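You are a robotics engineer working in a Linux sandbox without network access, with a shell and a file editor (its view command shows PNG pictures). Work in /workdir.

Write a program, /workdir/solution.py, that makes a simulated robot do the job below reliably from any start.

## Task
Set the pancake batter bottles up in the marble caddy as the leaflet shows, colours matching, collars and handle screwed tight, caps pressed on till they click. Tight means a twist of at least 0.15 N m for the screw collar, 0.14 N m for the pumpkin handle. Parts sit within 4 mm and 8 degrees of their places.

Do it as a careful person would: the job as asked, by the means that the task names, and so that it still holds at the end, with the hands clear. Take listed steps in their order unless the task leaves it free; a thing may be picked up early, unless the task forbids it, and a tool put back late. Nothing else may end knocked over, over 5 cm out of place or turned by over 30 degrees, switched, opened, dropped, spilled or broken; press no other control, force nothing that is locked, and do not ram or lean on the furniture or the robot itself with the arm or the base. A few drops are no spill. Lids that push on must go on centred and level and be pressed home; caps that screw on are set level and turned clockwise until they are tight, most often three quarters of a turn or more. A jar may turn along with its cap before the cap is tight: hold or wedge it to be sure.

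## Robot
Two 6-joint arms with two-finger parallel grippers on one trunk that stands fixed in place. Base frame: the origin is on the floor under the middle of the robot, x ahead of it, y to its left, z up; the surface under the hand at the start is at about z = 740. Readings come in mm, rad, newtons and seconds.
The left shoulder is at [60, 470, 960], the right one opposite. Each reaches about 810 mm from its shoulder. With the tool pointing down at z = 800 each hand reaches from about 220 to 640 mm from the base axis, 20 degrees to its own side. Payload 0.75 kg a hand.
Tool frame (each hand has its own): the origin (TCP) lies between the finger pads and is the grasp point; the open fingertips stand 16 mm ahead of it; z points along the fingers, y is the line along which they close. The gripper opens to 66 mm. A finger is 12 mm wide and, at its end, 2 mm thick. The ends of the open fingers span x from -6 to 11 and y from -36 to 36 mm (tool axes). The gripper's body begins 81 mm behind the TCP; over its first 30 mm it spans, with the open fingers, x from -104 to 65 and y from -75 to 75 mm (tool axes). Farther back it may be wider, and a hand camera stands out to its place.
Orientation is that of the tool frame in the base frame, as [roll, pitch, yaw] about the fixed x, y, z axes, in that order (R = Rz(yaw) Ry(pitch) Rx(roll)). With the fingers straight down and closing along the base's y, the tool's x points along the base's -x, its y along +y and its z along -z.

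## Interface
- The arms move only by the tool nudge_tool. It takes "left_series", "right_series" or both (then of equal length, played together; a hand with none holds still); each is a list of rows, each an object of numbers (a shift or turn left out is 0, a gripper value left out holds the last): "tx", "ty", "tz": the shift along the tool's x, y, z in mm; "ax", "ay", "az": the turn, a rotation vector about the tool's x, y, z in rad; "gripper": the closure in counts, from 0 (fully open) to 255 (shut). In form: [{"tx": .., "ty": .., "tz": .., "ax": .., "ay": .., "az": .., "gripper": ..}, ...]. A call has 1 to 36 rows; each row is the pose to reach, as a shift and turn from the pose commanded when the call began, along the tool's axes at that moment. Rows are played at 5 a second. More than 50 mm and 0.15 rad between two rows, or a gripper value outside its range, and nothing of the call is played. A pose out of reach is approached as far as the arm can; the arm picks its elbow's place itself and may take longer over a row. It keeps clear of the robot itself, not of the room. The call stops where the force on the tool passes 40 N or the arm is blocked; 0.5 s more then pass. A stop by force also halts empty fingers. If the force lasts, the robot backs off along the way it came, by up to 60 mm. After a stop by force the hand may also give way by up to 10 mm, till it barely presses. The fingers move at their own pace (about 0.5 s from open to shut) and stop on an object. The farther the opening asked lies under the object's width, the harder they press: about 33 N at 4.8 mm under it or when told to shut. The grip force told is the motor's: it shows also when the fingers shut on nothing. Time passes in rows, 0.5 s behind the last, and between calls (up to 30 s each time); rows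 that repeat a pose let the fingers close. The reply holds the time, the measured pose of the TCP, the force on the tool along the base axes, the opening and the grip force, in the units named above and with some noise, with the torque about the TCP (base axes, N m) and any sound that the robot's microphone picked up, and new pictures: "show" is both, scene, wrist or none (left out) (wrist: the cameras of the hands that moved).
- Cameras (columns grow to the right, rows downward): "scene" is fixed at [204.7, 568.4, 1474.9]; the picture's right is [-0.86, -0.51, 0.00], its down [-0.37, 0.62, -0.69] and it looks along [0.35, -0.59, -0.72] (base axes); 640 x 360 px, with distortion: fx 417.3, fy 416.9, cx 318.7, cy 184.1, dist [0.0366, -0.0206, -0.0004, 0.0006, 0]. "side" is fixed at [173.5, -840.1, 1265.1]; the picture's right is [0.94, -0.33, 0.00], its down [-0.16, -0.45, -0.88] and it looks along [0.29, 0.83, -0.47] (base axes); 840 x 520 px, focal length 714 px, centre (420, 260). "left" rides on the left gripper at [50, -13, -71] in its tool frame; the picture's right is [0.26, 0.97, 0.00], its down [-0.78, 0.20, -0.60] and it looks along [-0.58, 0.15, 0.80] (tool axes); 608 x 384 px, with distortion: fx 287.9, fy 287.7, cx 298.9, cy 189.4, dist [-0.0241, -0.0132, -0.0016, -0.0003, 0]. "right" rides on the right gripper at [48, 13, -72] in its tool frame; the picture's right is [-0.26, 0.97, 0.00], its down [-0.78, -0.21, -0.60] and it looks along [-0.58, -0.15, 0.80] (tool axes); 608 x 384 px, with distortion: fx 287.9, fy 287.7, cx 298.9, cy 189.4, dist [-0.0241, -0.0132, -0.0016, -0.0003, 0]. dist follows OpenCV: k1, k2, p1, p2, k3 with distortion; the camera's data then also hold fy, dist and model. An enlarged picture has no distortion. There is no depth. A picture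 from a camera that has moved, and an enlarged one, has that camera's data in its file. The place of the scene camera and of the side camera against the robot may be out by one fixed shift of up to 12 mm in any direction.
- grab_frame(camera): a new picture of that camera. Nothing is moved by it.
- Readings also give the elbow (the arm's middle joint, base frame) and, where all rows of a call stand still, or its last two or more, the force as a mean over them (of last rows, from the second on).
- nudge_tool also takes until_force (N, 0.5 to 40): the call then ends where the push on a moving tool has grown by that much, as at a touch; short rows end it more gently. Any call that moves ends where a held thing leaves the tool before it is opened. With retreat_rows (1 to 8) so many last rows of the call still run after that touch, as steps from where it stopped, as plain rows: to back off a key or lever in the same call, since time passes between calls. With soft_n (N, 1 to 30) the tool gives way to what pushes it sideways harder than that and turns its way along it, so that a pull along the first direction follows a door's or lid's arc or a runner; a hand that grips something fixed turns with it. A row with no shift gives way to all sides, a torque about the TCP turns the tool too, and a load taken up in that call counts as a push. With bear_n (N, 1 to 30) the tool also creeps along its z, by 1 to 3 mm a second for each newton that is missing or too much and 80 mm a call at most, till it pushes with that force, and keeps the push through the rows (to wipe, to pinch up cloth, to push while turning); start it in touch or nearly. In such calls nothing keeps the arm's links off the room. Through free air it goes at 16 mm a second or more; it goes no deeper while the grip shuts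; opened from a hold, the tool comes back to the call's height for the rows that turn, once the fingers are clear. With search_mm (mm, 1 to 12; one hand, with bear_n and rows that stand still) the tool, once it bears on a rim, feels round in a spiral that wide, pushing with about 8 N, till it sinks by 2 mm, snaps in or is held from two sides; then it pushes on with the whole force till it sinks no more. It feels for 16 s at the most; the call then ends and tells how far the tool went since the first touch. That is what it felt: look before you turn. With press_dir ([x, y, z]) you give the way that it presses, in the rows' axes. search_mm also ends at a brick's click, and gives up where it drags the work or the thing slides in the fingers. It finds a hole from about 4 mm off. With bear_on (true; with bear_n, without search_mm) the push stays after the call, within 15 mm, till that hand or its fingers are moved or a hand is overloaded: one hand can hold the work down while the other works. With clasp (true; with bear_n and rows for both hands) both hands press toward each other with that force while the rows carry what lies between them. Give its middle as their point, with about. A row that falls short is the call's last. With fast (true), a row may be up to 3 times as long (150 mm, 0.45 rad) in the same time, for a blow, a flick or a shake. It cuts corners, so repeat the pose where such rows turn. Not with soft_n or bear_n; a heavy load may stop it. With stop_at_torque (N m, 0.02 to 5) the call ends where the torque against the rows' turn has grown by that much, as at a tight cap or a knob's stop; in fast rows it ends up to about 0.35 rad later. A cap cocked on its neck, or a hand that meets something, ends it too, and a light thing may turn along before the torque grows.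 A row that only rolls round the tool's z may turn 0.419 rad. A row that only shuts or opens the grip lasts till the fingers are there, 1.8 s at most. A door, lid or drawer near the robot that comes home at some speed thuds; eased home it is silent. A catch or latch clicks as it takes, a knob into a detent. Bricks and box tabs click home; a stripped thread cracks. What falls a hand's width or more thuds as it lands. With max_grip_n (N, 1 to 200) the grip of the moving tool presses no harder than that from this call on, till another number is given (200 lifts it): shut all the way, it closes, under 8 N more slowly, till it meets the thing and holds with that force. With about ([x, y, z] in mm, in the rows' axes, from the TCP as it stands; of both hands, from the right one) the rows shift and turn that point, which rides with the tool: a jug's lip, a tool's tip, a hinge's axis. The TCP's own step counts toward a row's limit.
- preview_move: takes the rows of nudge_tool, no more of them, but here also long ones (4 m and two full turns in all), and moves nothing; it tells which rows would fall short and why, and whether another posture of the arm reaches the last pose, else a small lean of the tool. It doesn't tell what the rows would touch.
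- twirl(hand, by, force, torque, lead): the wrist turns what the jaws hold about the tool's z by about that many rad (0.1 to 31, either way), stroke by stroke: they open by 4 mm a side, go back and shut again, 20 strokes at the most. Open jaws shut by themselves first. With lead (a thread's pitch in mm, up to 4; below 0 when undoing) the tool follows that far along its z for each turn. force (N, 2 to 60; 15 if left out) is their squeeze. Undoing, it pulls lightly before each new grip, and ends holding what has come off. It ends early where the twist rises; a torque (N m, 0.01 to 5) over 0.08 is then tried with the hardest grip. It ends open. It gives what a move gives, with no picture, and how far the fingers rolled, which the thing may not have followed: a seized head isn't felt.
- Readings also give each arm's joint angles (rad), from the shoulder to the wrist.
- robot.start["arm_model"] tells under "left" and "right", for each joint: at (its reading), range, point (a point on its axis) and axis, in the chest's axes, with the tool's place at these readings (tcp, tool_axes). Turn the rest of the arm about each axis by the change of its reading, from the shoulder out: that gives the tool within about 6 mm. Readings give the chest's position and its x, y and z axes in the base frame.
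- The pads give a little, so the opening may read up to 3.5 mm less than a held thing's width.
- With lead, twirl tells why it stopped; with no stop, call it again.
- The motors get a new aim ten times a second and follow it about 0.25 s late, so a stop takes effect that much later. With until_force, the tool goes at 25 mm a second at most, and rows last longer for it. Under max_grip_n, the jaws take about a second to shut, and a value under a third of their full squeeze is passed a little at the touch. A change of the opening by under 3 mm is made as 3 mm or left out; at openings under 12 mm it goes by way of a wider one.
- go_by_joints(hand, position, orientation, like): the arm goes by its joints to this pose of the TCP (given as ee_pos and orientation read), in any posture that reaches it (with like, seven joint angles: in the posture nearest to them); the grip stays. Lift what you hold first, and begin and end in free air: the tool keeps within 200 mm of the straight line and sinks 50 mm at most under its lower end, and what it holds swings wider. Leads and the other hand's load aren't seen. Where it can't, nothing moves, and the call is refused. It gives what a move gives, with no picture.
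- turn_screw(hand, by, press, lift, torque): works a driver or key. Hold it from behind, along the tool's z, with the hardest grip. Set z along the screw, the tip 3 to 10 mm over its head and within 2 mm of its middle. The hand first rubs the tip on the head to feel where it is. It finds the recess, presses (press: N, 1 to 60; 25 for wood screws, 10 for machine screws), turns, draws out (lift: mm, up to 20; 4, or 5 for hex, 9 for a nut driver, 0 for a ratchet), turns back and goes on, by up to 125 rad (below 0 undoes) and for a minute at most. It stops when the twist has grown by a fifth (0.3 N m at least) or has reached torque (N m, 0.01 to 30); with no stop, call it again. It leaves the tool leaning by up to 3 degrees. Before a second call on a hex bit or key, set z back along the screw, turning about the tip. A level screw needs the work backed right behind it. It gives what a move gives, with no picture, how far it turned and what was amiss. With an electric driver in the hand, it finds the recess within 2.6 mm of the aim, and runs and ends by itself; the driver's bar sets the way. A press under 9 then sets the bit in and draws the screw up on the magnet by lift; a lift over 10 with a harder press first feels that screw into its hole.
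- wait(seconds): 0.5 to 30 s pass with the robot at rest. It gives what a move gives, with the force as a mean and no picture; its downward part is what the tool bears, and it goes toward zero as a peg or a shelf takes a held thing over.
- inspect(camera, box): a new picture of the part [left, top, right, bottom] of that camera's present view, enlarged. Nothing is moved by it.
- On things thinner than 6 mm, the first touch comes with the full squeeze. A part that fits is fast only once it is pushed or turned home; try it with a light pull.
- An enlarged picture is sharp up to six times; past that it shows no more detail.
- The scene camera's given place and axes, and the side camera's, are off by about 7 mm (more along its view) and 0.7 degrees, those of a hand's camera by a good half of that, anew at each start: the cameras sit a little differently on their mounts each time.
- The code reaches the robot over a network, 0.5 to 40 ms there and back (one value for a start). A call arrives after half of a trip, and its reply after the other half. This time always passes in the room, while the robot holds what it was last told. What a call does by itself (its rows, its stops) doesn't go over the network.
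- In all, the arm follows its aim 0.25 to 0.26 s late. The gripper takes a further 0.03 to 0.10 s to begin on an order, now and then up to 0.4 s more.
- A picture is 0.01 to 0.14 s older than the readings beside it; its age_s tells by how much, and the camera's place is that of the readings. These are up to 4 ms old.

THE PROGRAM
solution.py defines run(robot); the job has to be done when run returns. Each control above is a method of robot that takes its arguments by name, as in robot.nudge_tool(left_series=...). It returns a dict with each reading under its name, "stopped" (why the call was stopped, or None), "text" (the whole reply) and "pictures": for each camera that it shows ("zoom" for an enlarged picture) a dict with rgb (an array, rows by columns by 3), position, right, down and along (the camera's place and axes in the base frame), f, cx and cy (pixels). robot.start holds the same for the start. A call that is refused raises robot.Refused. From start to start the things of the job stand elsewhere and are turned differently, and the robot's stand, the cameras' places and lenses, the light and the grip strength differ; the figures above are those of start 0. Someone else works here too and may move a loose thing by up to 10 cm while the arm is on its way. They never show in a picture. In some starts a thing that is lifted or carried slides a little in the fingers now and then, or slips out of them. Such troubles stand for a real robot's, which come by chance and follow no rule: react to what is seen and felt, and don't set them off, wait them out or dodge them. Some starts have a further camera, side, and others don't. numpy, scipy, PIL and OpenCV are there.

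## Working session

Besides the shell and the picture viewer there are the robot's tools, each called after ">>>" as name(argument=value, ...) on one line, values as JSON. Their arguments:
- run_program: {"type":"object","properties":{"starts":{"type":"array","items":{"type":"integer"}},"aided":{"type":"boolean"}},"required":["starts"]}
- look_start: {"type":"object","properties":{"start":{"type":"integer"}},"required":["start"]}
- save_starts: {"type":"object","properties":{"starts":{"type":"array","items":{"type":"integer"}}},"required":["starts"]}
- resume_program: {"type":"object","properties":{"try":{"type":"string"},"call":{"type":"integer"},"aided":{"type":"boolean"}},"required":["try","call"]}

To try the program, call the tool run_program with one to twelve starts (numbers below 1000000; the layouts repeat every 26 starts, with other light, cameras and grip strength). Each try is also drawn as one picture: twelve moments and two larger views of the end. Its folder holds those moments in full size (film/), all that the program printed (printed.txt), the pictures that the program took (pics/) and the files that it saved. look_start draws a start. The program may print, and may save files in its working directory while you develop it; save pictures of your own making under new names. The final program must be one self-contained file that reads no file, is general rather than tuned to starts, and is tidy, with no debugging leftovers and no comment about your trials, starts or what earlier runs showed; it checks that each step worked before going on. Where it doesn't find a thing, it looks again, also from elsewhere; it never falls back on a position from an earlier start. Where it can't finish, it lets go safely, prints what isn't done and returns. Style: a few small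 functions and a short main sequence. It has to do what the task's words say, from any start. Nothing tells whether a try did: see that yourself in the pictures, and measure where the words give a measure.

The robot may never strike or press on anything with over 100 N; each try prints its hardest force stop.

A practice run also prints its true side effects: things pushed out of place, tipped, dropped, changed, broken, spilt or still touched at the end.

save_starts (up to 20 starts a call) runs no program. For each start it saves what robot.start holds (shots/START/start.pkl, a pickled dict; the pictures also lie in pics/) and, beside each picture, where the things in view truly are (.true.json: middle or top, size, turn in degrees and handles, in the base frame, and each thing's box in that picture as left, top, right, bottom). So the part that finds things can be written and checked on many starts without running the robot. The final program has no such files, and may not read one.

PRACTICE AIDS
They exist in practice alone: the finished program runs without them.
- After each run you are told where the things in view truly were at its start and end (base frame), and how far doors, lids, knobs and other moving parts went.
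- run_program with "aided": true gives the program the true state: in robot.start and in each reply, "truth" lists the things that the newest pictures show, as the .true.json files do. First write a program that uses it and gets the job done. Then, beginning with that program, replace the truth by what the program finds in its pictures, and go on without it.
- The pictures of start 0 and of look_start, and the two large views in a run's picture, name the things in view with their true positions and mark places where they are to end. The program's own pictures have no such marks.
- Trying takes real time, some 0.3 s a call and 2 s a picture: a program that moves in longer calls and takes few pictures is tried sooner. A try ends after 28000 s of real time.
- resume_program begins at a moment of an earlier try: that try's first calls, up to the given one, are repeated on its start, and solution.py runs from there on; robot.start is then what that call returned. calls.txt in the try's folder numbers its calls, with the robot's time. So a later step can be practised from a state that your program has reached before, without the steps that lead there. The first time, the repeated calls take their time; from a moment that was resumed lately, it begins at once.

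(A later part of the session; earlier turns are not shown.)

```bash
cd /workdir && cat src/25_shapes.py src/30_view.py src/40_calib.py
```

```text
# ---------------------------------------------------------------- shapes

TONES = {"purple": (0.3, -1.0, 0.7), "green": (-0.4, 1.0, -0.6), "orange": (0.8, -0.3, -0.5), "dark": (-0.3, -0.3, -0.3)}
COLOURS = ("purple", "green", "orange")
POCKETS = {"purple": (58.0, 0.0), "green": (-29.0, -50.2), "orange": (-29.0, 50.2)}
DOTS = {"purple": (58.5, 36.8), "green": (-64.6, -35.1), "orange": (-64.6, 35.1)}

# grip: the height on its axis at which a part is gripped; width: its width there; past: how far the fingertips reach past.
# Heights of its foot in the caddy: home in the end, loose when just set on, lip where it can catch, over all beneath it.
# rests: the leans, in degrees, at which it can come to rest on the table.
Part = namedtuple("Part", "grip width past home loose lip over rests")
PARTS = {"bottle": Part(98.0, 27.0, 9.0, 8.0, 8.0, 35.0, 36.0, (0, 90)),
         "nozzle": Part(34.0, 8.0, 5.0, 110.0, 110.0, 118.0, 118.0, (0, 104)),
         "collar": Part(15.0, 38.0, 7.0, 96.0, 103.0, 112.0, 148.0, (0, 90, 180)),
         "cap": Part(13.0, 16.0, 6.5, 136.3, 137.3, 148.0, 148.0, (0, 90)),
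         "handle": Part(152.5, 41.0, 8.0, 35.0, 42.0, 50.0, 50.0, (85,)),
         "caddy": Part(*np.zeros(7), (0,))}


class Piece:
    """A convex piece of a thing; a flat one is a mark on it. tone names its colour, if it has a telling one."""

    def __init__(self, points, tone=None):
        self.points, self.tone = np.array(points, float), tone
        self.middle = self.points.mean(0)
        self.radius = np.linalg.norm(self.points - self.middle, axis=1).max()
        self.flat = np.ptp(self.points[:, 2]) < 0.01
        self.planes = None if self.flat else np.unique(ConvexHull(self.points).equations.round(4), axis=0)

    def hides(self, eye, points, margin):
        """Which of the points lie behind this piece, grown by the margin; all in its own axes."""
        start = self.planes @ np.r_[eye, 1] - margin
        slope = (points - eye) @ self.planes[:, :3].T + 1e-9
        reach = -start / slope
        return np.where(slope < 0, reach, 0).max(1) < np.where(slope > 0, reach, 1).min(1).clip(None, 1)


def turned(*profile, at=(0.0, 0.0), sides=40):
    """Points of a turned piece from its (radius, height) pairs."""
    angle = np.arange(sides) * 2 * np.pi / sides
    return np.concatenate([np.c_[at[0] + r * np.cos(angle), at[1] + r * np.sin(angle), np.full(sides, z)] for r, z in profile])


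def square(half, corner, z, at=(0.0, 0.0)):
    points = turned((corner, z), sides=20) @ turn(2, np.pi / 20)[:3, :3]
    points[:, :2] += np.sign(points[:, :2]) * (half - corner) + at
    return points


def pieces_of(kind, colour):
    if kind == "bottle":
        return [Piece(np.r_[square(21, 5, 0), square(22, 6, 2), square(22, 6, 74), turned((14, 86))], colour),
                Piece(turned((13.5, 86), (13.5, 102))), Piece(turned((8.2, 102), (8.2, 108), (6.2, 110)))]
    if kind == "nozzle":
        return [Piece(turned((13, 0), (13, 2))), Piece(turned((10.5, 2), (10.5, 11), (6, 26))),
                Piece(turned((4, 26), (4, 37), (3, 38)))]
    if kind == "collar":
        return [Piece(turned((19, 0), (19, 18), (18, 20)), colour), Piece(turned((11.2, 20))), Piece(turned((14.5, 0)))]
    if kind == "cap":
        return [Piece(turned((8, 0), (8, 17), (6, 21)), colour)]
    if kind == "handle":
        bulge = [(20.7 * np.cos(a), 152.5 + 17.7 * np.sin(a)) for a in np.linspace(-1.25, 1.25, 9)]
        return [Piece(turned(*bulge), "orange"), Piece(turned((8, 0), (8, 136)), "dark")]
    return [Piece(turned((99.6, 0), (99.6, 35), sides=90)), Piece(turned((3.9, 35), (3.9, 48.5), (2.7, 50))),
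            *(Piece(square(22.5, 0.1, 33.8, at), "dark") for at in POCKETS.values()),
            *(Piece(turned((6, 35.5), at=at), colour) for colour, at in DOTS.items())]


class Thing:
    """A thing of the set. Its z is its own axis, from the middle of its foot. seat is its pose in the caddy, once there."""

    def __init__(self, kind, colour=None, pose=None):
        self.kind, self.colour, self.pose, self.seat = kind, colour, pose, None
        self.part, self.pieces = PARTS[kind], pieces_of(kind, colour)

    @property
    def points(self):
        return np.concatenate([piece.points for piece in self.pieces])

    @property
    def pivot(self):
        return self.pose[:3, 3] + self.part.grip * self.pose[:3, 2]

    def step(self, step):
        """Shifts the thing, and turns it about the point where it is gripped."""
        self.pose = about(self.pivot, as_pose(step)) @ self.pose

    def __str__(self):
        return f"{self.colour or ''} {self.kind}".strip()


def joined(first, *rest):
    """One thing made of several that stand on each other."""
    whole = Thing(first.kind, first.colour, first.pose)
    whole.pieces += [Piece(carry(np.linalg.inv(first.pose) @ t.pose, p.points), p.tone) for t in rest for p in t.pieces]
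    return whole


def solids_of(things):
    return [(piece, thing.pose) for thing in things for piece in thing.pieces if not piece.flat]


def columns(things):
    """Things as upright columns (x, y, radius, top) that hold them."""
    found = []
    for piece, pose in solids_of(things):
        points, along = carry(pose, piece.points), piece.points[:, 2]
        count = 1 + int(np.ptp(along) * np.sin(lean(pose)) / 15)
        middles = carry(pose, np.outer(along.min() + np.ptp(along) * (np.arange(count) + 0.5) / count, UP))
        radius = np.linalg.norm(points[:, None, :2] - middles[:, :2], axis=2).min(1).max()
        found += [(*middle[:2], radius, points[:, 2].max()) for middle in middles]
    return np.reshape(found, (-1, 4))


def clearance(points, blocks):
    """The least gap between each set of points and the columns."""
    gap = np.full(points.shape[:-2], 100.0)
    low, high = points.min(-2), points.max(-2)
    for x, y, radius, top in blocks:
        near = (np.maximum(low[..., :2] - (x, y), (x, y) - high[..., :2]).max(-1) < radius + 40) & (low[..., 2] < top + 40)
        if near.any():
            some = points[near]
            own = np.maximum(np.hypot(some[..., 0] - x, some[..., 1] - y) - radius, some[..., 2] - top)
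            gap[near] = np.minimum(gap[near], own.min(-1))
    return gap


FINGER = Piece([(-3, 0, 16), (9, 0, 16), (-3, 2, 16), (9, 2, 16), (31, 0, -50), (31, 22, -50), (-25, 0, -50), (-25, 22, -50)])


def fingers(tool, width):
    return [(FINGER, tool @ np.diag([1, side, 1, 1]) @ shift(y=width / 2)) for side in (1, -1)]


# ---------------------------------------------------------------- pictures

def camera_pose(picture):
    pose = shift(*picture["position"])
    pose[:3, :3] = Rotation.from_matrix(np.c_[picture["right"], picture["down"], picture["along"]]).as_matrix()
    return pose


class View:
    """A picture from a hand's camera, freed of distortion."""

    def __init__(self, arm, picture, arms):
        self.arm, self.hands = arm, {a: (a.q, a.width) for a in (arm, *arms)}
        self.on_tool = np.linalg.inv(arm.forward(arm.q)) @ arm.stand @ camera_pose(picture)
        self.focal = np.array([picture["f"], picture.get("fy", picture["f"])])
        self.centre = np.array([picture["cx"], picture["cy"]])
        self.rgb, self.blurs, self.drift = picture["rgb"], {}, np.zeros(3)
        self.size = np.array(self.rgb.shape[1::-1])
        if "dist" in picture:
            lens = np.r_[np.c_[np.diag(self.focal), self.centre], [[0, 0, 1]]]
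            self.rgb = cv2.undistort(self.rgb, lens, np.array(picture["dist"], float))
        self.place()

    def place(self):
        """Works out where the camera and the fingers were, by the arms' calibration."""
        tools = {arm: arm.forward(q + arm.zero) for arm, (q, _) in self.hands.items()}
        self.fingers = [f for arm, (_, width) in self.hands.items() for f in fingers(tools[arm], width)]
        self.pose = shift(*self.drift) @ tools[self.arm] @ self.arm.mount @ self.on_tool
        self.inverse, self.eye = np.linalg.inv(self.pose), self.pose[:3, 3]
        return self.pose

    def project(self, points):
        seen = carry(self.inverse, points)
        return seen[..., :2] / np.maximum(seen[..., 2:], 1.0) * self.focal + self.centre

    def rays(self, pixels):
        """Directions of pixels in the camera's axes."""
        return unit(np.c_[(pixels - self.centre) / self.focal, np.ones(len(pixels))])

    def scale(self, point):
        """Pixels to a millimetre at this point."""
        return self.focal[0] / np.linalg.norm(point - self.eye)

    def blurred(self, width):
        key = round(3 * np.log(width))
        if key not in self.blurs:
            self.blurs[key] = cv2.GaussianBlur(self.rgb.astype(np.float32), (0, 0), np.exp(key / 3))
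        return self.blurs[key]

    def clear(self, things=()):
        """A mask of what the hand's own fingers and these things leave free."""
        mask = np.ones(self.rgb.shape[:2], np.uint8)
        for margin, solids in ((9, self.fingers[:2]), (3, solids_of(things))):
            for piece, pose in solids:
                cv2.fillConvexPoly(mask, cv2.convexHull(self.project(carry(pose, piece.points)).astype(np.int32)), 0)
            mask = cv2.erode(mask, np.ones((2 * margin + 1,) * 2))
        return mask

    def shows(self, points, solids=()):
        """Which points are in the picture, and behind no finger and none of the solids."""
        seen = (np.abs(self.project(points) - self.size / 2) < self.size / 2 - 5).all(-1)
        ways = unit(points - self.eye)
        for margin, group in ((1.5, self.fingers), (-0.15, solids)):
            for piece, pose in group:
                middle = pose[:3, :3] @ piece.middle + pose[:3, 3] - self.eye
                near = seen & (middle @ middle - (ways @ middle) ** 2 < (piece.radius + 3) ** 2)
                if near.any():
                    own = carry(np.linalg.inv(pose), np.r_[[self.eye], points[near]])
                    seen[near] = ~piece.hides(own[0], own[1:], margin)
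        return seen


# ---------------------------------------------------------------- calibration

def features(view):
    grey = cv2.cvtColor(view.rgb, cv2.COLOR_RGB2GRAY)
    keys, words = cv2.SIFT_create(1200, contrastThreshold=0.02).detectAndCompute(grey, view.clear())
    if len(keys) < 20:
        return None
    return view.rays(np.array([key.pt for key in keys]) - 0.25), np.sqrt(words / words.sum(1, keepdims=True))


def matches(first, second):
    """The rays in which two views see the same spots."""
    likeness = first[1] @ second[1].T
    best, gap = likeness.argmax(1), 1 - np.partition(likeness, -2, axis=1)[:, -2:]
    sure = (gap[:, 1] < 0.6 * gap[:, 0]) & (likeness.argmax(0)[best] == np.arange(len(best)))
    return np.stack([first[0][sure], second[0][best[sure]]], 1)


class Sightings:
    """Spots that two views have in common, as pairs of rays."""

    def __init__(self, views):
        found = [(i, spots) for i, spots in enumerate(map(features, views)) if spots]
        pairs = [((i, j), matches(a, b)) for (i, a), (j, b) in itertools.combinations(found, 2)]
        pairs = [(pair, rays) for pair, rays in pairs if len(rays) >= 12]
        if len(pairs) < len(views):
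            raise Failed("the pictures have too little in common")
        self.views, self.rays = views, np.concatenate([rays for _, rays in pairs])
        self.index = np.concatenate([np.tile(pair, (len(rays), 1)) for pair, rays in pairs])

    def lines(self):
        poses = np.array([view.place() for view in self.views])[self.index]
        return poses[..., :3, 3], np.einsum("nvij,nvj->nvi", poses[..., :3, :3], self.rays)

    def misses(self):
        """By how many pixels the two rays of each spot miss each other."""
        places, ways = self.lines()
        normals = np.cross(unit(places[:, :1] - places[:, 1:]), ways)
        return np.einsum("ni,ni->n", normals[:, 0], ways[:, 1]) / np.linalg.norm(normals, axis=(1, 2)) * self.views[0].focal[0]

    def points(self):
        """Where the rays meet, for the spots that were seen from well apart and have neighbours."""
        places, ways = self.lines()
        normal = np.cross(ways[:, 0], ways[:, 1])
        far = np.einsum("ni,ni->n", np.cross(places[:, 1] - places[:, 0], ways[:, 1]), normal) / (normal ** 2).sum(1)
        good = (np.abs(self.misses()) < 0.5) & (np.linalg.norm(normal, axis=1) > 0.25) & (far > 120)
        points = (places[:, 0] + far[:, None] * ways[:, 0])[good]
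        points = points[np.unique(points // 6, axis=0, return_index=True)[1]]
        return points[cKDTree(points).query_ball_point(points, 20, return_length=True) >= 5]


def calibrate(arms, sightings):
    """Finds the encoders' and the camera mounts' errors that make the views agree."""
    spread = np.tile(np.repeat([0.02, 0.05, 3.0, 0.008], 3), 2)

    def misses(x):
        for arm, errors in zip(arms, (x * spread).reshape(2, 12)):
            arm.zero, arm.mount = errors[:6], as_pose(errors[6:])
        return sightings.misses()

    x = np.zeros(24)
    for scale in np.geomspace(20, 0.3, 24):
        miss = misses(x)
        slope = np.array([misses(x + 1e-3 * e) - miss for e in np.eye(24)]) / 1e-3
        weight = 0.1 / (scale ** 2 + miss ** 2)
        x = x - np.linalg.solve(slope * weight @ slope.T + np.eye(24), slope @ (weight * miss) + x)
    if np.median(np.abs(misses(x))) > 1:
        raise Failed("the cameras can't be brought to agree")
```

```bash
cd /workdir && cat src/50_fit.py src/55_find.py
```

```text
# ---------------------------------------------------------------- fitting shapes to pictures

def outline(thing, view, others=(), spacing=1.5):
    """The thing's edges as the view would show them: points, their outward normals in the picture, and tones."""
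    found, solids = [], solids_of([thing, *others])
    for piece in thing.pieces:
        corners = carry(thing.pose, piece.points)
        pixels = view.project(corners)
        ring = cv2.convexHull(pixels.astype(np.float32), returnPoints=False)[:, 0]
        corners, sides = corners[np.r_[ring, ring[0]]], np.diff(pixels[np.r_[ring, ring[0]]], axis=0)
        way = np.r_[0, np.cumsum(np.linalg.norm(sides, axis=1) + 1e-6)]
        stops = np.arange(0.1, way[-1], max(spacing * view.scale(corners[0]), way[-1] / 100, 2))
        points = np.stack([np.interp(stops, way, c) for c in corners.T], 1)
        normals = unit(sides[np.searchsorted(way, stops) - 1] + 1e-9) @ [[0, -1], [1, 0]]
        outward = piece.flat * (1 if piece.middle[2] > 1 else -1)
        found.append(np.c_[points, normals, np.tile((*TONES.get(piece.tone, (0, 0, 0)), outward), (len(stops), 1))])
    found = np.concatenate(found)
    lifted = found[:, :3] + 2 * found[:, 8:] * thing.pose[:3, 2]
    return np.split(found[view.shows(lifted, solids), :8], [3, 5], axis=1)


def contrast(picture, pixels, normals, tones):
    """How clearly an edge with these normals, and this tone inside it, runs through the pixels."""
    def rise(way):
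        inner, outer = ((pixels + side * way).astype(np.float32) for side in (-0.7, 0.7))
        return cv2.remap(picture, inner, None, cv2.INTER_LINEAR) - cv2.remap(picture, outer, None, cv2.INTER_LINEAR)

    across, along, toned = rise(normals), rise(normals @ [[0, 1], [-1, 0]]), tones.any(-1)
    return np.where(toned, (across * tones).sum(-1) - 0.5 * np.abs((along * tones).sum(-1)),
                    (np.linalg.norm(across, axis=-1) - np.linalg.norm(along, axis=-1)) / 1.7)


def slopes(thing, view, points):
    """How the points' pixels move with each of the six steps of the thing's pose."""
    axes = np.eye(3)[:, None]
    moves = np.concatenate([axes + 0 * points, np.cross(axes, points - thing.pivot)])
    return np.moveaxis(view.project(points + 1e-3 * moves) - view.project(points), 0, -1) / 1e-3


def agreement(thing, views, others=(), steps=np.zeros((1, 6)), blur=0.5):
    """How much of the thing's outline the views bear out, for each small step of its pose."""
    total, count = np.zeros(len(steps)), 15
    for view in views:
        points, normals, tones = outline(thing, view, others, 3.0)
        if len(points) > 3:
            width = max(blur * view.scale(points[0]), 0.8)
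            pixels = view.project(points) + (slopes(thing, view, points) @ steps.T).transpose(2, 0, 1)
            total += np.tanh(contrast(view.blurred(width), pixels, normals, tones) * width / 6).sum(1)
            count += len(points)
    return total / count


def search(thing, views, doubt, others=()):
    """Tries many poses within the doubt, ever more finely, and keeps the one that agrees best."""
    draws = np.random.default_rng(0).normal(size=(4, 1000, 6))
    draws[:, 0] = 0
    for draw, share in zip(draws, (1.0, 0.6, 0.3, 0.15)):
        steps = draw * share * doubt
        scores = agreement(thing, views, others, steps, max(0.3 * share * max(doubt[:3]), 0.4))
        thing.step(steps[np.argmax(scores - 0.005 * (draw ** 2).sum(1))])


def edges_near(view, pixels, normals, tones, near):
    """How far along its normal each pixel lies from an edge, and how clear that edge is."""
    scan, width = np.linspace(-2.5, 2.5, 21) * near, max(near / 3, 0.8)
    edge = contrast(view.blurred(width), pixels + scan[:, None, None] * normals, normals, tones) * width
    peak = (edge[1:-1] > edge[:-2]) & (edge[1:-1] >= edge[2:])
    clear = peak * np.tanh(edge[1:-1].clip(0) / 10) * np.exp(-0.5 * (scan[1:-1, None] / near) ** 2)
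    best, each = clear.argmax(0), np.arange(len(pixels))
    low, top, high = (edge[best + i, each] for i in range(3))
    fine = np.clip((high - low) / np.maximum(4 * top - 2 * low - 2 * high, 1e-6), -1, 1)
    return scan[best + 1] + (scan[1] - scan[0]) * fine, clear[best, each]


def refine(thing, views, doubt, others=()):
    """Moves the thing's outline onto the edges nearby."""
    moved, prior = np.zeros(6), np.maximum(doubt, 1e-5) ** -2.0
    for reach in (1.2, 0.8, 0.5, 0.35, 0.3):
        normal, pull = np.diag(prior), -moved * prior
        for view in views:
            points, normals, tones = outline(thing, view, others)
            if len(points) > 3:
                scale = view.scale(points[0])
                miss, clear = edges_near(view, view.project(points), normals, tones, max(reach * scale, 0.8))
                rows = np.einsum("ni,nij->nj", normals, slopes(thing, view, points))
                weight = clear / (1 + (0.4 * scale) ** 2)
                normal, pull = normal + rows.T * weight @ rows, pull + rows.T @ (weight * miss)
        step = np.linalg.solve(normal, pull)
        moved += step
        thing.step(step)


def fit(thing, views, doubt, others=()):
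    """Fits the thing's pose to the views; doubt holds how far it may be off in each of the six steps."""
    search(thing, views, np.array(doubt), others)
    refine(thing, views, np.array(doubt), others)
    return agreement(thing, views, others)[0]


def register(view, landmark, others):
    """Shifts the view's camera so that it shows the landmark where it is known to be."""
    known = landmark.pose
    score = fit(landmark, [view], (2, 2, 1.5, 0, 0, 0), others)
    view.drift, landmark.pose = (known - landmark.pose)[:3, 3], known
    view.place()
    return score


# ---------------------------------------------------------------- finding things

HUES = {"purple": (0.5, 0.86), "green": (-0.45, -0.89), "orange": (0.6, -0.8)}
CELL = 4.0
GRID = np.stack(np.meshgrid(np.arange(180, 900, CELL), np.arange(-680, 680, CELL), indexing="ij"), -1)
LAYERS = np.array([10.0, 22.0, 35.0, 55.0, 75.0, 95.0])


def marks(view, known):
    """For each pixel: whether it has each of the colours, whether there are edges about it, whether it shows the room."""
    picture, clear = np.log(view.blurred(1.0) + 8), view.clear(known)
    chroma = picture[..., ::2] - picture[..., 1:2]
    chroma -= np.median(chroma[clear > 0], axis=0)
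    least = np.maximum(0.9 * np.linalg.norm(chroma, axis=2), 0.3)
    span = cv2.morphologyEx(picture.mean(2), cv2.MORPH_GRADIENT, np.ones((5, 5)))
    busy = cv2.GaussianBlur(np.minimum(span / 0.25, 1), (0, 0), 2)
    return [(mark * clear).astype(np.float32) for mark in (*(chroma @ hue > least for hue in HUES.values()), busy, 1)]


def votes(views, known):
    """For each colour and for edges: the share of the views that show it at each place of each layer over the table."""
    total = np.zeros((5, len(LAYERS), *GRID.shape[:2]))
    for view in views:
        found = marks(view, known)
        for i, height in enumerate(LAYERS):
            points = np.dstack([GRID, np.full(GRID.shape[:2], TABLE + height)])
            pixels = view.project(points).astype(np.float32)
            weight = 200 / np.linalg.norm(points - view.eye, axis=2)
            total[:, i] += [weight * cv2.remap(mark, pixels, None, cv2.INTER_LINEAR) for mark in found]
    return dict(zip((*HUES, "busy"), total[:4] / (total[4] + 0.3)))


def likely_spots(thing, shares, blocks):
    """The free places that look most like the thing in colour and size."""
    if thing.kind == "caddy":
        far = np.hypot(*np.mgrid[-32:33, -32:33]) * CELL
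        ring = np.exp(-((far - 99) / 5) ** 2) - 0.85 * np.exp(-((far - 116) / 5) ** 2)
        score = cv2.filter2D(shares["busy"][2], -1, ring)
    else:
        size = np.ptp(thing.pieces[0].points[:, 0]) / CELL
        share = shares[thing.pieces[0].tone or "busy"][:2 if thing.kind in ("bottle", "handle", "nozzle") else 1].mean(0)
        score = gaussian_filter(share ** 2, size / 4) - gaussian_filter(share ** 2, size / 1.5)
    peaks = (score == maximum_filter(score, 7)) & (score > 0)
    spots = GRID[peaks][np.argsort(-score[peaks])]
    free = clearance(np.c_[spots, np.full(len(spots), TABLE)][:, None], blocks) > 0
    return spots[free][:10 if thing.kind in ("nozzle", "handle") else 3]


def resting_poses(thing, spot):
    """The ways in which the thing may rest on the table, with its main piece over the spot."""
    for tilt in thing.part.rests:
        tipped = turn(1, tilt * DEG) @ shift(z=-thing.pieces[0].middle[2])
        period = 360 if tilt % 180 or thing.kind == "caddy" else 90 if thing.kind == "bottle" else 1
        for heading in range(0, period, 10 if thing.kind in ("caddy", "handle") else 20):
            yield shift(*spot, TABLE - carry(tipped, thing.points)[:, 2].min()) @ turn(2, heading * DEG) @ tipped


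def resting_doubt(thing, across, up):
    """How far the pose of a resting thing may be off."""
    round_ = np.sin(lean(thing.pose)) < 0.3 and thing.kind not in ("bottle", "caddy")
    tilt = 0.01 * across if thing.kind == "handle" else 0
    return across, across, up, tilt, tilt, 0 if round_ else across * min(1 / np.ptp(thing.points) * 3, 0.04)


def best_views(views, point, count):
    """The views that show the point largest."""
    return sorted((v for v in views if v.shows(point[None])[0]), key=lambda v: -v.scale(point))[:count]


def find(thing, views, shares, others):
    """Puts the thing where the views bear it out best, and tells how well they do."""
    draws, tried = np.random.default_rng(0).normal(size=(200, 6)), []
    for spot in likely_spots(thing, shares, columns(others)):
        near = best_views(views, np.r_[spot, TABLE + 20], 6)
        for thing.pose in resting_poses(thing, spot):
            steps = draws * resting_doubt(thing, 4, 2)
            scores = agreement(thing, near, (), steps, 2.0)
            thing.step(steps[scores.argmax()])
            tried.append((scores.max() + 0.1 * (lean(thing.pose) < 0.3), thing.pose))
    fitted = [(0.0, shift())]
    for _, thing.pose in sorted(tried, key=lambda pair: -pair[0])[:4]:
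        near = best_views(views, thing.pivot + 20 * UP, 12)
        fitted.append((fit(thing, near, resting_doubt(thing, 3, 2), others), thing.pose))
    score, thing.pose = max(fitted, key=lambda pair: pair[0] + 0.04 * pair[1][2, 2])
    return score


def clutter(shares, points, things):
    """Columns for all else on the table: what is coloured, and what has a pattern, like the leaflet."""
    coloured = np.cumprod(sum(shares[colour] for colour in HUES) > 0.6, axis=0).sum(0)
    points = np.r_[points, np.c_[GRID[coloured > 0], TABLE + 10 + LAYERS[coloured[coloured > 0] - 1]]]
    inside = ((points[:, :2] > GRID[10, 0]) & (points[:, :2] < GRID[-1, -1])).all(1) & (points[:, 2] > TABLE + 15)
    points = points[inside & (clearance(points[:, None], columns(things) + (0, 0, 10, 10)) > 0)]
    points = points[np.argsort(-points[:, 2])]
    points = points[np.unique(points[:, :2] // 12, axis=0, return_index=True)[1]]
    return np.c_[points[:, :2], np.full(len(points), 12), points[:, 2] + 5]
```

```bash
cd /workdir && cat src/60_plan.py src/70_cell.py tools/dev.py src/dev_survey.py tools/build.sh
```

```text
# ---------------------------------------------------------------- planning

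HEADINGS = np.arange(0, 360, 5) * DEG
SLANTS = np.arange(0, 181, 5) * DEG
HOVER = 45.0


def grasp(kind, heading, slant):
    """The tool's pose in the axes of a thing that it grips."""
    height, _, past = GRIPS[kind]
    return shift(z=height) @ pointing(heading, slant) @ shift(x=-2, z=past - 16)


def hand_points(arm, width):
    """Points on the outside of a hand, in the tool's axes."""
    finger = [(x, width / 2 + y, 16 - 66 * t) for t in np.linspace(0, 1, 7) for x, y in
              ((8 + 23 * t, 0), (8 + 23 * t, 2 + 20 * t), (-3 - 22 * t, 2 + 20 * t))]
    finger += [(28, width / 2 + y, -68) for y in (0, 15, 30)]
    rail = [(x, y, z) for x, z in ((28, -81), (28, -103), (-28, -81)) for y in np.linspace(-75, 75, 11)]
    camera = [(x, y - 13 * arm.side, z) for x, z in ((40, -76), (54, -68), (63, -80), (52, -90)) for y in (-8, 0, 8)]
    body = [(x, y, z) for x, z in ((-65, -81), (-104, -81), (-104, -135), (35, -130), (35, -170)) for y in (-22, 0, 22)]
    return np.array(finger + [(x, -y, z) for x, y, z in finger] + rail + camera + body)


def freedom(arm, tools):
    """How far the joints are from their limits at these poses; below 0 where they can't be reached."""
    q = arm.solve(tools)
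    return np.nan_to_num(np.minimum(q - JOINT_LOW, JOINT_HIGH - q).min(-1), nan=-1.0)


def ease(arm, tools, width, blocks, rise=HOVER):
    """How comfortably the hand gets down to these poses: 1 is plenty of room, below 0 it can't."""
    room = np.minimum(freedom(arm, tools), freedom(arm, shift(z=rise) @ tools)) / 0.25
    room[np.abs(tools[..., 2, 1]) > 0.1] = -1
    able = room > 0
    points = carry(tools[able], hand_points(arm, width))
    floor = points[..., 2] - TABLE + np.where(hand_points(arm, width)[:, 2] > 0, 8, 0)
    room[able] = np.minimum(room[able], (np.minimum(clearance(points, blocks), floor.min(-1)) - 4) / 12)
    return np.minimum(room, 1 + room / 20)


def opening(kind):
    return min(GRIPS[kind][1] + 20, OPEN)


def grasp_ease(arm, thing, pose, blocks):
    """The ease of each grasp, by slant and heading, on the thing at this pose."""
    return ease(arm, pose @ grasp(thing.kind, HEADINGS, SLANTS[:, None]), opening(thing.kind), blocks)


def raised(arm, tool, height):
    """The pose lifted to this height, and drawn in where the arm could not reach it."""
    tool = shift(z=max(height - tool[2, 3], 0)) @ tool
    wrist = tool[:3, 3] - HAND_LENGTH * tool[:3, 2] - arm.shoulder
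    excess = 1 - np.sqrt(590 ** 2 - wrist[2] ** 2) / np.hypot(*wrist[:2])
    return shift(*(-max(excess, 0) * wrist[:2])) @ tool


def route(arm, goal, blocks):
    """Joint angles that take the hand, and what it holds, to the goal over whatever stands between."""
    points = hand_points(arm, arm.width)
    if arm.held:
        points = np.r_[points, carry(arm.grasp, np.concatenate([piece.points[::5] for piece in arm.held.pieces]))]
    start, best = arm.tool, None
    for height in np.arange(min(start[2, 3], goal[2, 3]), 1080, 15):
        first, last = raised(arm, start, height), raised(arm, goal, height)
        over = arm.forward(np.linspace(arm.solve(first), arm.solve(last), 30) + arm.zero)
        swept = carry(over, points)
        gap = min(clearance(swept, blocks).min(), swept[..., 2].min() - TABLE)
        if not np.isnan(over).any() and (best is None or gap > best[0]):
            best = gap, first, last
        if best and best[0] > 22:
            break
    if best is None:
        raise Failed(f"no way there for the {arm.name} arm")
    _, first, last = best
    return arm.line(start, first) + arm.sweep(arm.solve(first), arm.solve(last)) + arm.line(last, goal)


# ---------------------------------------------------------------- the work cell

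# Survey poses of the left hand, mirrored for the right: x, y, z, then heading inward, tilt and roll in degrees.
SURVEY = [(270, 170, 1020, 25, -10, 0), (380, 140, 1000, 0, 5, 0), (440, 160, 930, 12, 35, 0), (480, 135, 920, 68, 38, 0),
          (490, 230, 960, 45, 15, 25), (560, 330, 960, 25, 15, -20), (560, 420, 970, -15, 10, 0), (420, 400, 940, 50, 30, 0),
          (290, 420, 1020, 5, -5, 0), (250, 300, 1000, 70, 0, 0), (350, 260, 930, 20, 15, -45), (330, 200, 1060, 40, 15, 30)]
PARK = (330, 400, 1000, 20, 10, 0)


def station(arm, x, y, z, heading, tilt, roll):
    return shift(x, arm.side * y, z) @ pointing(-arm.side * heading * DEG, tilt * DEG) @ turn(2, arm.side * roll * DEG)


class Cell:
    """The robot, and what it knows of the table."""

    def __init__(self, robot):
        self.robot, self.arms = robot, [Arm(robot, "left"), Arm(robot, "right")]
        self.things, self.clutter = [], np.zeros((0, 4))

    def other(self, arm):
        return self.arms[arm is self.arms[0]]

    def besides(self, *things):
        return [thing for thing in self.things if thing not in things]

    def blocks(self, *without):
        return np.r_[columns(self.besides(*without)), self.clutter]

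    def go(self, arm, goal, width=None):
        return arm.follow(route(arm, goal, self.blocks(arm.held)), width)

    def park(self, arm):
        self.go(arm, station(arm, *PARK), OPEN)

    def survey(self, stations):
        """Moves both hands through the stations, and gives the pictures from each."""
        views = []
        for place in stations:
            paths = [arm.sweep(arm.q, arm.solve(station(arm, *place))) for arm in self.arms]
            aims = [arm.aims(path + path[-1:] * (max(map(len, paths)) + 1 - len(path))) for arm, path in zip(self.arms, paths)]
            reply = self.robot.nudge_tool(**{arm.name + "_series": arm.rows(a) for arm, a in zip(self.arms, aims)}, show="wrist")
            for arm, path, a in zip(self.arms, paths, aims):
                arm.aim, travel = a[-1], path[-1] - arm.q
                arm.read(reply)
                arm.rest_aim(travel)
            views += [View(arm, reply["pictures"][arm.name], self.arms) for arm in self.arms]
        return views

    def close_ups(self, arms, point, span):
        """An enlarged picture from each of the hands, span high around the point."""
        reply, views = self.robot.wait(seconds=0.5), []
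        for arm in self.arms:
            arm.read(reply)
        for arm in arms:
            picture = self.robot.start["pictures"][arm.name]
            size = np.array(picture["rgb"].shape[1::-1])
            seen = carry(np.linalg.inv(arm.tool @ arm.mount @ arm.eye), point[None])[0]
            half = size / 2 * np.clip(span * picture["f"] / seen[2] / size[1], 1 / 6, 1)
            middle = np.clip(seen[:2] / seen[2] * picture["f"] + [picture["cx"], picture["cy"]], half, size - half)
            zoom = self.robot.inspect(camera=arm.name, box=np.r_[middle - half, middle + half].round().astype(int).tolist())
            views.append(View(arm, zoom["pictures"]["zoom"], self.arms))
        return views

    def watch(self, arm, point, thing):
        """Brings the idle hand's camera to a clear view of the point, across the working hand's own view."""
        worker = self.other(arm)
        taken = carry(worker.tool, hand_points(worker, worker.width))
        blocks = np.r_[self.blocks(), np.c_[taken[::4, :2], np.full(len(taken[::4]), 25), taken[::4, 2] + 100]]
        heading, tilt, far = np.meshgrid(HEADINGS, np.arange(10, 50, 10) * DEG, (170, 210, 260, 320))
        tools = pointing(heading.ravel(), tilt.ravel())
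        ways = (tools @ arm.eye)[:, :3, :3] @ unit(np.array([0, -0.25, 1]))
        eyes = point - ways * far.ravel()[:, None]
        tools[:, :3, 3] += eyes - (tools @ arm.eye)[:, :3, 3]
        own = unit(point - (worker.tool @ worker.eye)[:3, 3])
        score = np.linalg.norm(np.cross(ways, own), axis=1) + np.hypot(*ways[:, :2].T) - far.ravel() / 400
        score = np.where(ease(arm, tools, OPEN, blocks, 0) > 0.9, score, -9)
        sights = np.linspace(point - 45 * ways, eyes, 30, axis=1)
        score += np.minimum(clearance(sights, self.blocks(thing, worker.held)), 15) / 15
        self.go(arm, tools[score.argmax()], OPEN)


import pickle, time, os, copy
np.set_printoptions(precision=2, suppress=True, linewidth=170)
import sys, types
_m=sys.modules['devmod']=types.ModuleType('devmod')
for _c in(Cell,Arm,Thing,Piece,View): _c.__module__='devmod'; setattr(_m,_c.__name__,_c)
def log(*a): print(*a, file=open('log.txt','a'))
KIND={'batter bottle':'bottle','piping nozzle':'nozzle','screw collar':'collar','nozzle cap':'cap','pumpkin handle':'handle','marble caddy':'caddy','handle rest':'rest'}
class Spy:
    def __init__(s,robot): s.r=robot; s.start=robot.start; s.Refused=robot.Refused; s.n=0; s.truth={}; s.last={}; s.cell=None; s.t=0
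    def __getattr__(s,k):
        if k.startswith('__'): raise AttributeError(k)
        f=getattr(s.r,k)
        def call(**kw):
            r=f(**kw); s.n+=1; s.t=r.get('time_s',s.t)
            for t in r.get('truth',[]) or []: s.truth[(t['name'],tuple(t['centre']))]=t
            if r.get('truth'): s.last=r['truth']
            snd=[l for l in r['text'].split('\n') if 'sound' in l.lower() or 'hear' in l.lower() or 'microph' in l.lower()]
            if r.get('stopped') or snd: log('   !',s.n,k,r.get('stopped'),snd)
            print(s.n,k,{a:(len(b) if a.endswith('series') else b) for a,b in kw.items()},'\n',r['text'],file=open('texts.txt','a'))
            return r
        return call
def save(cell,name,**extra):
    r=cell.robot; cell.robot=None
    for a in cell.arms: a.robot=None; a.reply=None
    st={k:v for k,v in r.start.items() if k in('pictures','arm_model')}
    pickle.dump((cell,st,extra),open(name+'.pkl','wb')); np.savetxt(name+'.key',np.r_[cell.arms[0].q,cell.arms[1].q]); log('== saved',name,'call',r.n,'t',r.t)
    cell.robot=r
    for a in cell.arms: a.robot=r
def restore(robot,path):
    cell,st,extra=pickle.load(open(path,'rb')); r=Spy(robot); r.start=st; cell.robot=r
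    for a in cell.arms: a.robot=r
    for t in cell.things: t.pieces=pieces_of(t.kind,t.colour)
    return cell,extra
def draw(view,things,others=(),off=(0,0,0),gamma=0.8):
    im=(255*(view.rgb/255.)**gamma).astype(np.uint8)
    for t in things:
        p,n,_=outline(t,view,[o for o in (*things,*others) if o is not t])
        for u in view.project(p-np.array(off)): cv2.circle(im,tuple((u*16).astype(int).tolist()),12,(255,0,0),-1,cv2.LINE_AA,4)
    return im
SH=[0]; PRIOR=[None]
def shot(name,views,things,others=(),offs=None):
    SH[0]+=1
    keep=[(a,a.robot,a.reply) for a in views[0].hands]
    for a,_,_ in keep: a.robot=a.reply=None
    for v in views: v.blurs={}
    pickle.dump((views,things,list(others),PRIOR[0]),open(f'v{SH[0]:03}_{name}.dat','wb'))
    for a,r,p in keep: a.robot,a.reply=r,p
    cv2.imwrite(f'v{SH[0]:03}_{name}.png',np.hstack([draw(v,things,others,(0,0,0) if offs is None else offs[i]) for i,v in enumerate(views)])[...,::-1])
def from_truth(truth,views):
    c=[t for t in truth if t['name']=='marble caddy'][0]
    T=Thing('caddy',pose=shift(*c['centre'][:2],740)); P0=T.pose
    g=np.array([(x,y,z,0,0,0) for x in range(-15,16,3) for y in range(-15,16,3) for z in range(-6,7,3)],float)
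    T.pose=T.pose@as_pose(g[agreement(T,views,steps=g,blur=1.5).argmax()]); refine([T],views,[[10,10,10,.05,.05,.05]])
    W=T.pose@np.linalg.inv(P0); things=[T]
    g=np.array([(x,y,z,0,0,0) for x in range(-4,5,2) for y in range(-4,5,2) for z in range(-2,3,2)],float)
    for t in truth:
        k=KIND.get(t['name'])
        if k in(None,'caddy'): continue
        P=W@shift(*t['centre'][:2],740)@turn(2,t['yaw']*DEG)
        if k=='handle': P=W@shift(*t['centre'])@turn(2,(t['yaw']-90)*DEG)@turn(1,t['tilt']*DEG)@shift(z=-87.5)
        best=max((Thing(k,c,P) for c in (COLOURS if k in('bottle','collar','cap') else [None])),key=lambda o:agreement(o,views,steps=g,blur=1).max())
        best.pose=P@as_pose(g[agreement(best,views,steps=g,blur=1).argmax()]); things.append(best)
    for T in things[1:]:
        refine([T],views,[[5,5,5,.003,.003,.1 if T.kind in('bottle','rest') else 1e-4] if T.kind!='handle' else [5,5,5,.1,.1,1e-4]],[o for o in things if o is not T])
    return things
def begin(robot):
    r=Spy(robot); cell=Cell(r); views=cell.survey(SURVEY); calibrate(cell.arms,views)
    for t in robot.start['truth']: r.truth[(t['name'],tuple(t['centre']))]=t
    cell.things=from_truth(list(r.truth.values()),views)
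    F=np.array([t.pose[:3,3] for t in cell.things if t.kind!='handle']); a,b,c=np.linalg.lstsq(np.c_[F[:,:2],np.ones(len(F))],F[:,2])[0]
    S=shift(z=TABLE)@as_pose(np.r_[0,0,0,-b,a,0])@shift(z=-c)
    for arm in cell.arms: arm.stand=S
    for t in cell.things:
        t.pose=S@t.pose
        if t.kind!='handle': t.pose=shift(*t.pose[:2,3],TABLE)@turn(2,np.arctan2(t.pose[1,0],t.pose[0,0]))
    c=cell.things[0].pose[:3,3]
    cell.clutter=np.array([(c[0]+145+h*.57,c[1]+y,14,740+h) for y in np.linspace(-240,220,24) for h in np.linspace(20,265,10)])
    for arm in cell.arms: cell.park(arm)
    return cell
def get(cell,kind,colour=None): return [t for t in cell.things if t.kind==kind and t.colour==colour]

def resume(robot):
    import glob
    q=np.concatenate([np.delete(np.array(robot.start[h+'_joint angles']),2)*[-s,1,1,-s,1,-s] for h,s in(('left',1),('right',-1))])
    f=min(sorted(glob.glob('/workdir/runs/*/*.key'))[::-1],key=lambda f:np.abs(np.loadtxt(f)-q).max()); log('resuming',f,np.abs(np.loadtxt(f)-q).max())
    cell,extra=restore(robot,f[:-3]+'pkl')
    for a in cell.arms: a.read(robot.start); a.reply=robot.start
    return cell
import pickle, time
np.set_printoptions(precision=2, suppress=True, linewidth=170)
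SURVEY = [(270, 170, 1020, 25, -10, 0), (380, 140, 1000, 0, 5, 0), (440, 160, 930, 12, 35, 0), (480, 135, 920, 68, 38, 0),
          (490, 230, 960, 45, 15, 25), (560, 330, 960, 25, 15, -20), (560, 420, 970, -15, 10, 0), (420, 400, 940, 50, 30, 0),
          (290, 420, 1020, 5, -5, 0), (250, 300, 1000, 70, 0, 0), (350, 260, 930, 20, 15, -45), (330, 200, 1060, 40, 15, 30)]
def survey_pose(arm, x, y, z, heading, tilt, roll):
    return shift(x, arm.side*y, z) @ pointing(-arm.side*heading*DEG, tilt*DEG) @ turn(2, arm.side*roll*DEG)
def run(robot):
    arms=[Arm(robot,'left'),Arm(robot,'right')]; log=[]; t0=time.time()
    for s in SURVEY:
        paths=[a.sweep(a.q,a.solve(survey_pose(a,*s))) for a in arms]
        n=max(map(len,paths))+1
        aims=[a.aims(p+[p[-1]]*(n-len(p))) for a,p in zip(arms,paths)]
        r=robot.nudge_tool(**{a.name+'_series':a.rows(m) for a,m in zip(arms,aims)},show='wrist')
        for a,m,p in zip(arms,aims,paths):
            q0=a.q; a.read(r); a.aim=m[-1]; print(a.name[0],n,(a.q-p[-1])*1e3,np.sign(p[-1]-q0),r['stopped'],file=open('log.txt','a')); a.rest_aim(p[-1]-q0)
        log.append(r)
    z=[robot.inspect(camera=a.name,box=[170,70,430,234])['pictures']['zoom'] for a in arms]
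    pickle.dump((robot.start,log,z),open('log.pkl','wb'))
    a=arms[1]; rng=np.random.default_rng(0)
    for k in range(6):
        T=shift(500+rng.uniform(-20,20),-110+rng.uniform(-20,20),930)@pointing(rng.uniform(20,60)*DEG,40*DEG)
        a.follow(a.sweep(a.q,a.solve(T))); e0=a.tool[:3,3]-T[:3,3]; t=a.reply['time_s']; a.settle(T)
        e1=a.tool[:3,3]-T[:3,3]; n=a.reply['time_s']-t; ang=np.degrees(as_step(np.linalg.inv(T)@a.tool)[3:]); o=[]
        T1=shift(z=-8)@T; a.follow(a.line(T,T1,4)); o.append(a.tool[:3,3]-T1[:3,3])
        T2=shift(z=-24)@T; a.follow(a.line(T1,T2,4)); o.append(a.tool[:3,3]-T2[:3,3])
        print(e0,e1,round(n,1),ang,*o,file=open('log.txt','a'))
    print(time.time()-t0)
#!/bin/bash
cd /workdir; cat src/[1-9]*.py "$@" > solution.py; python3 -c "import ast;ast.parse(open('solution.py').read())"
```

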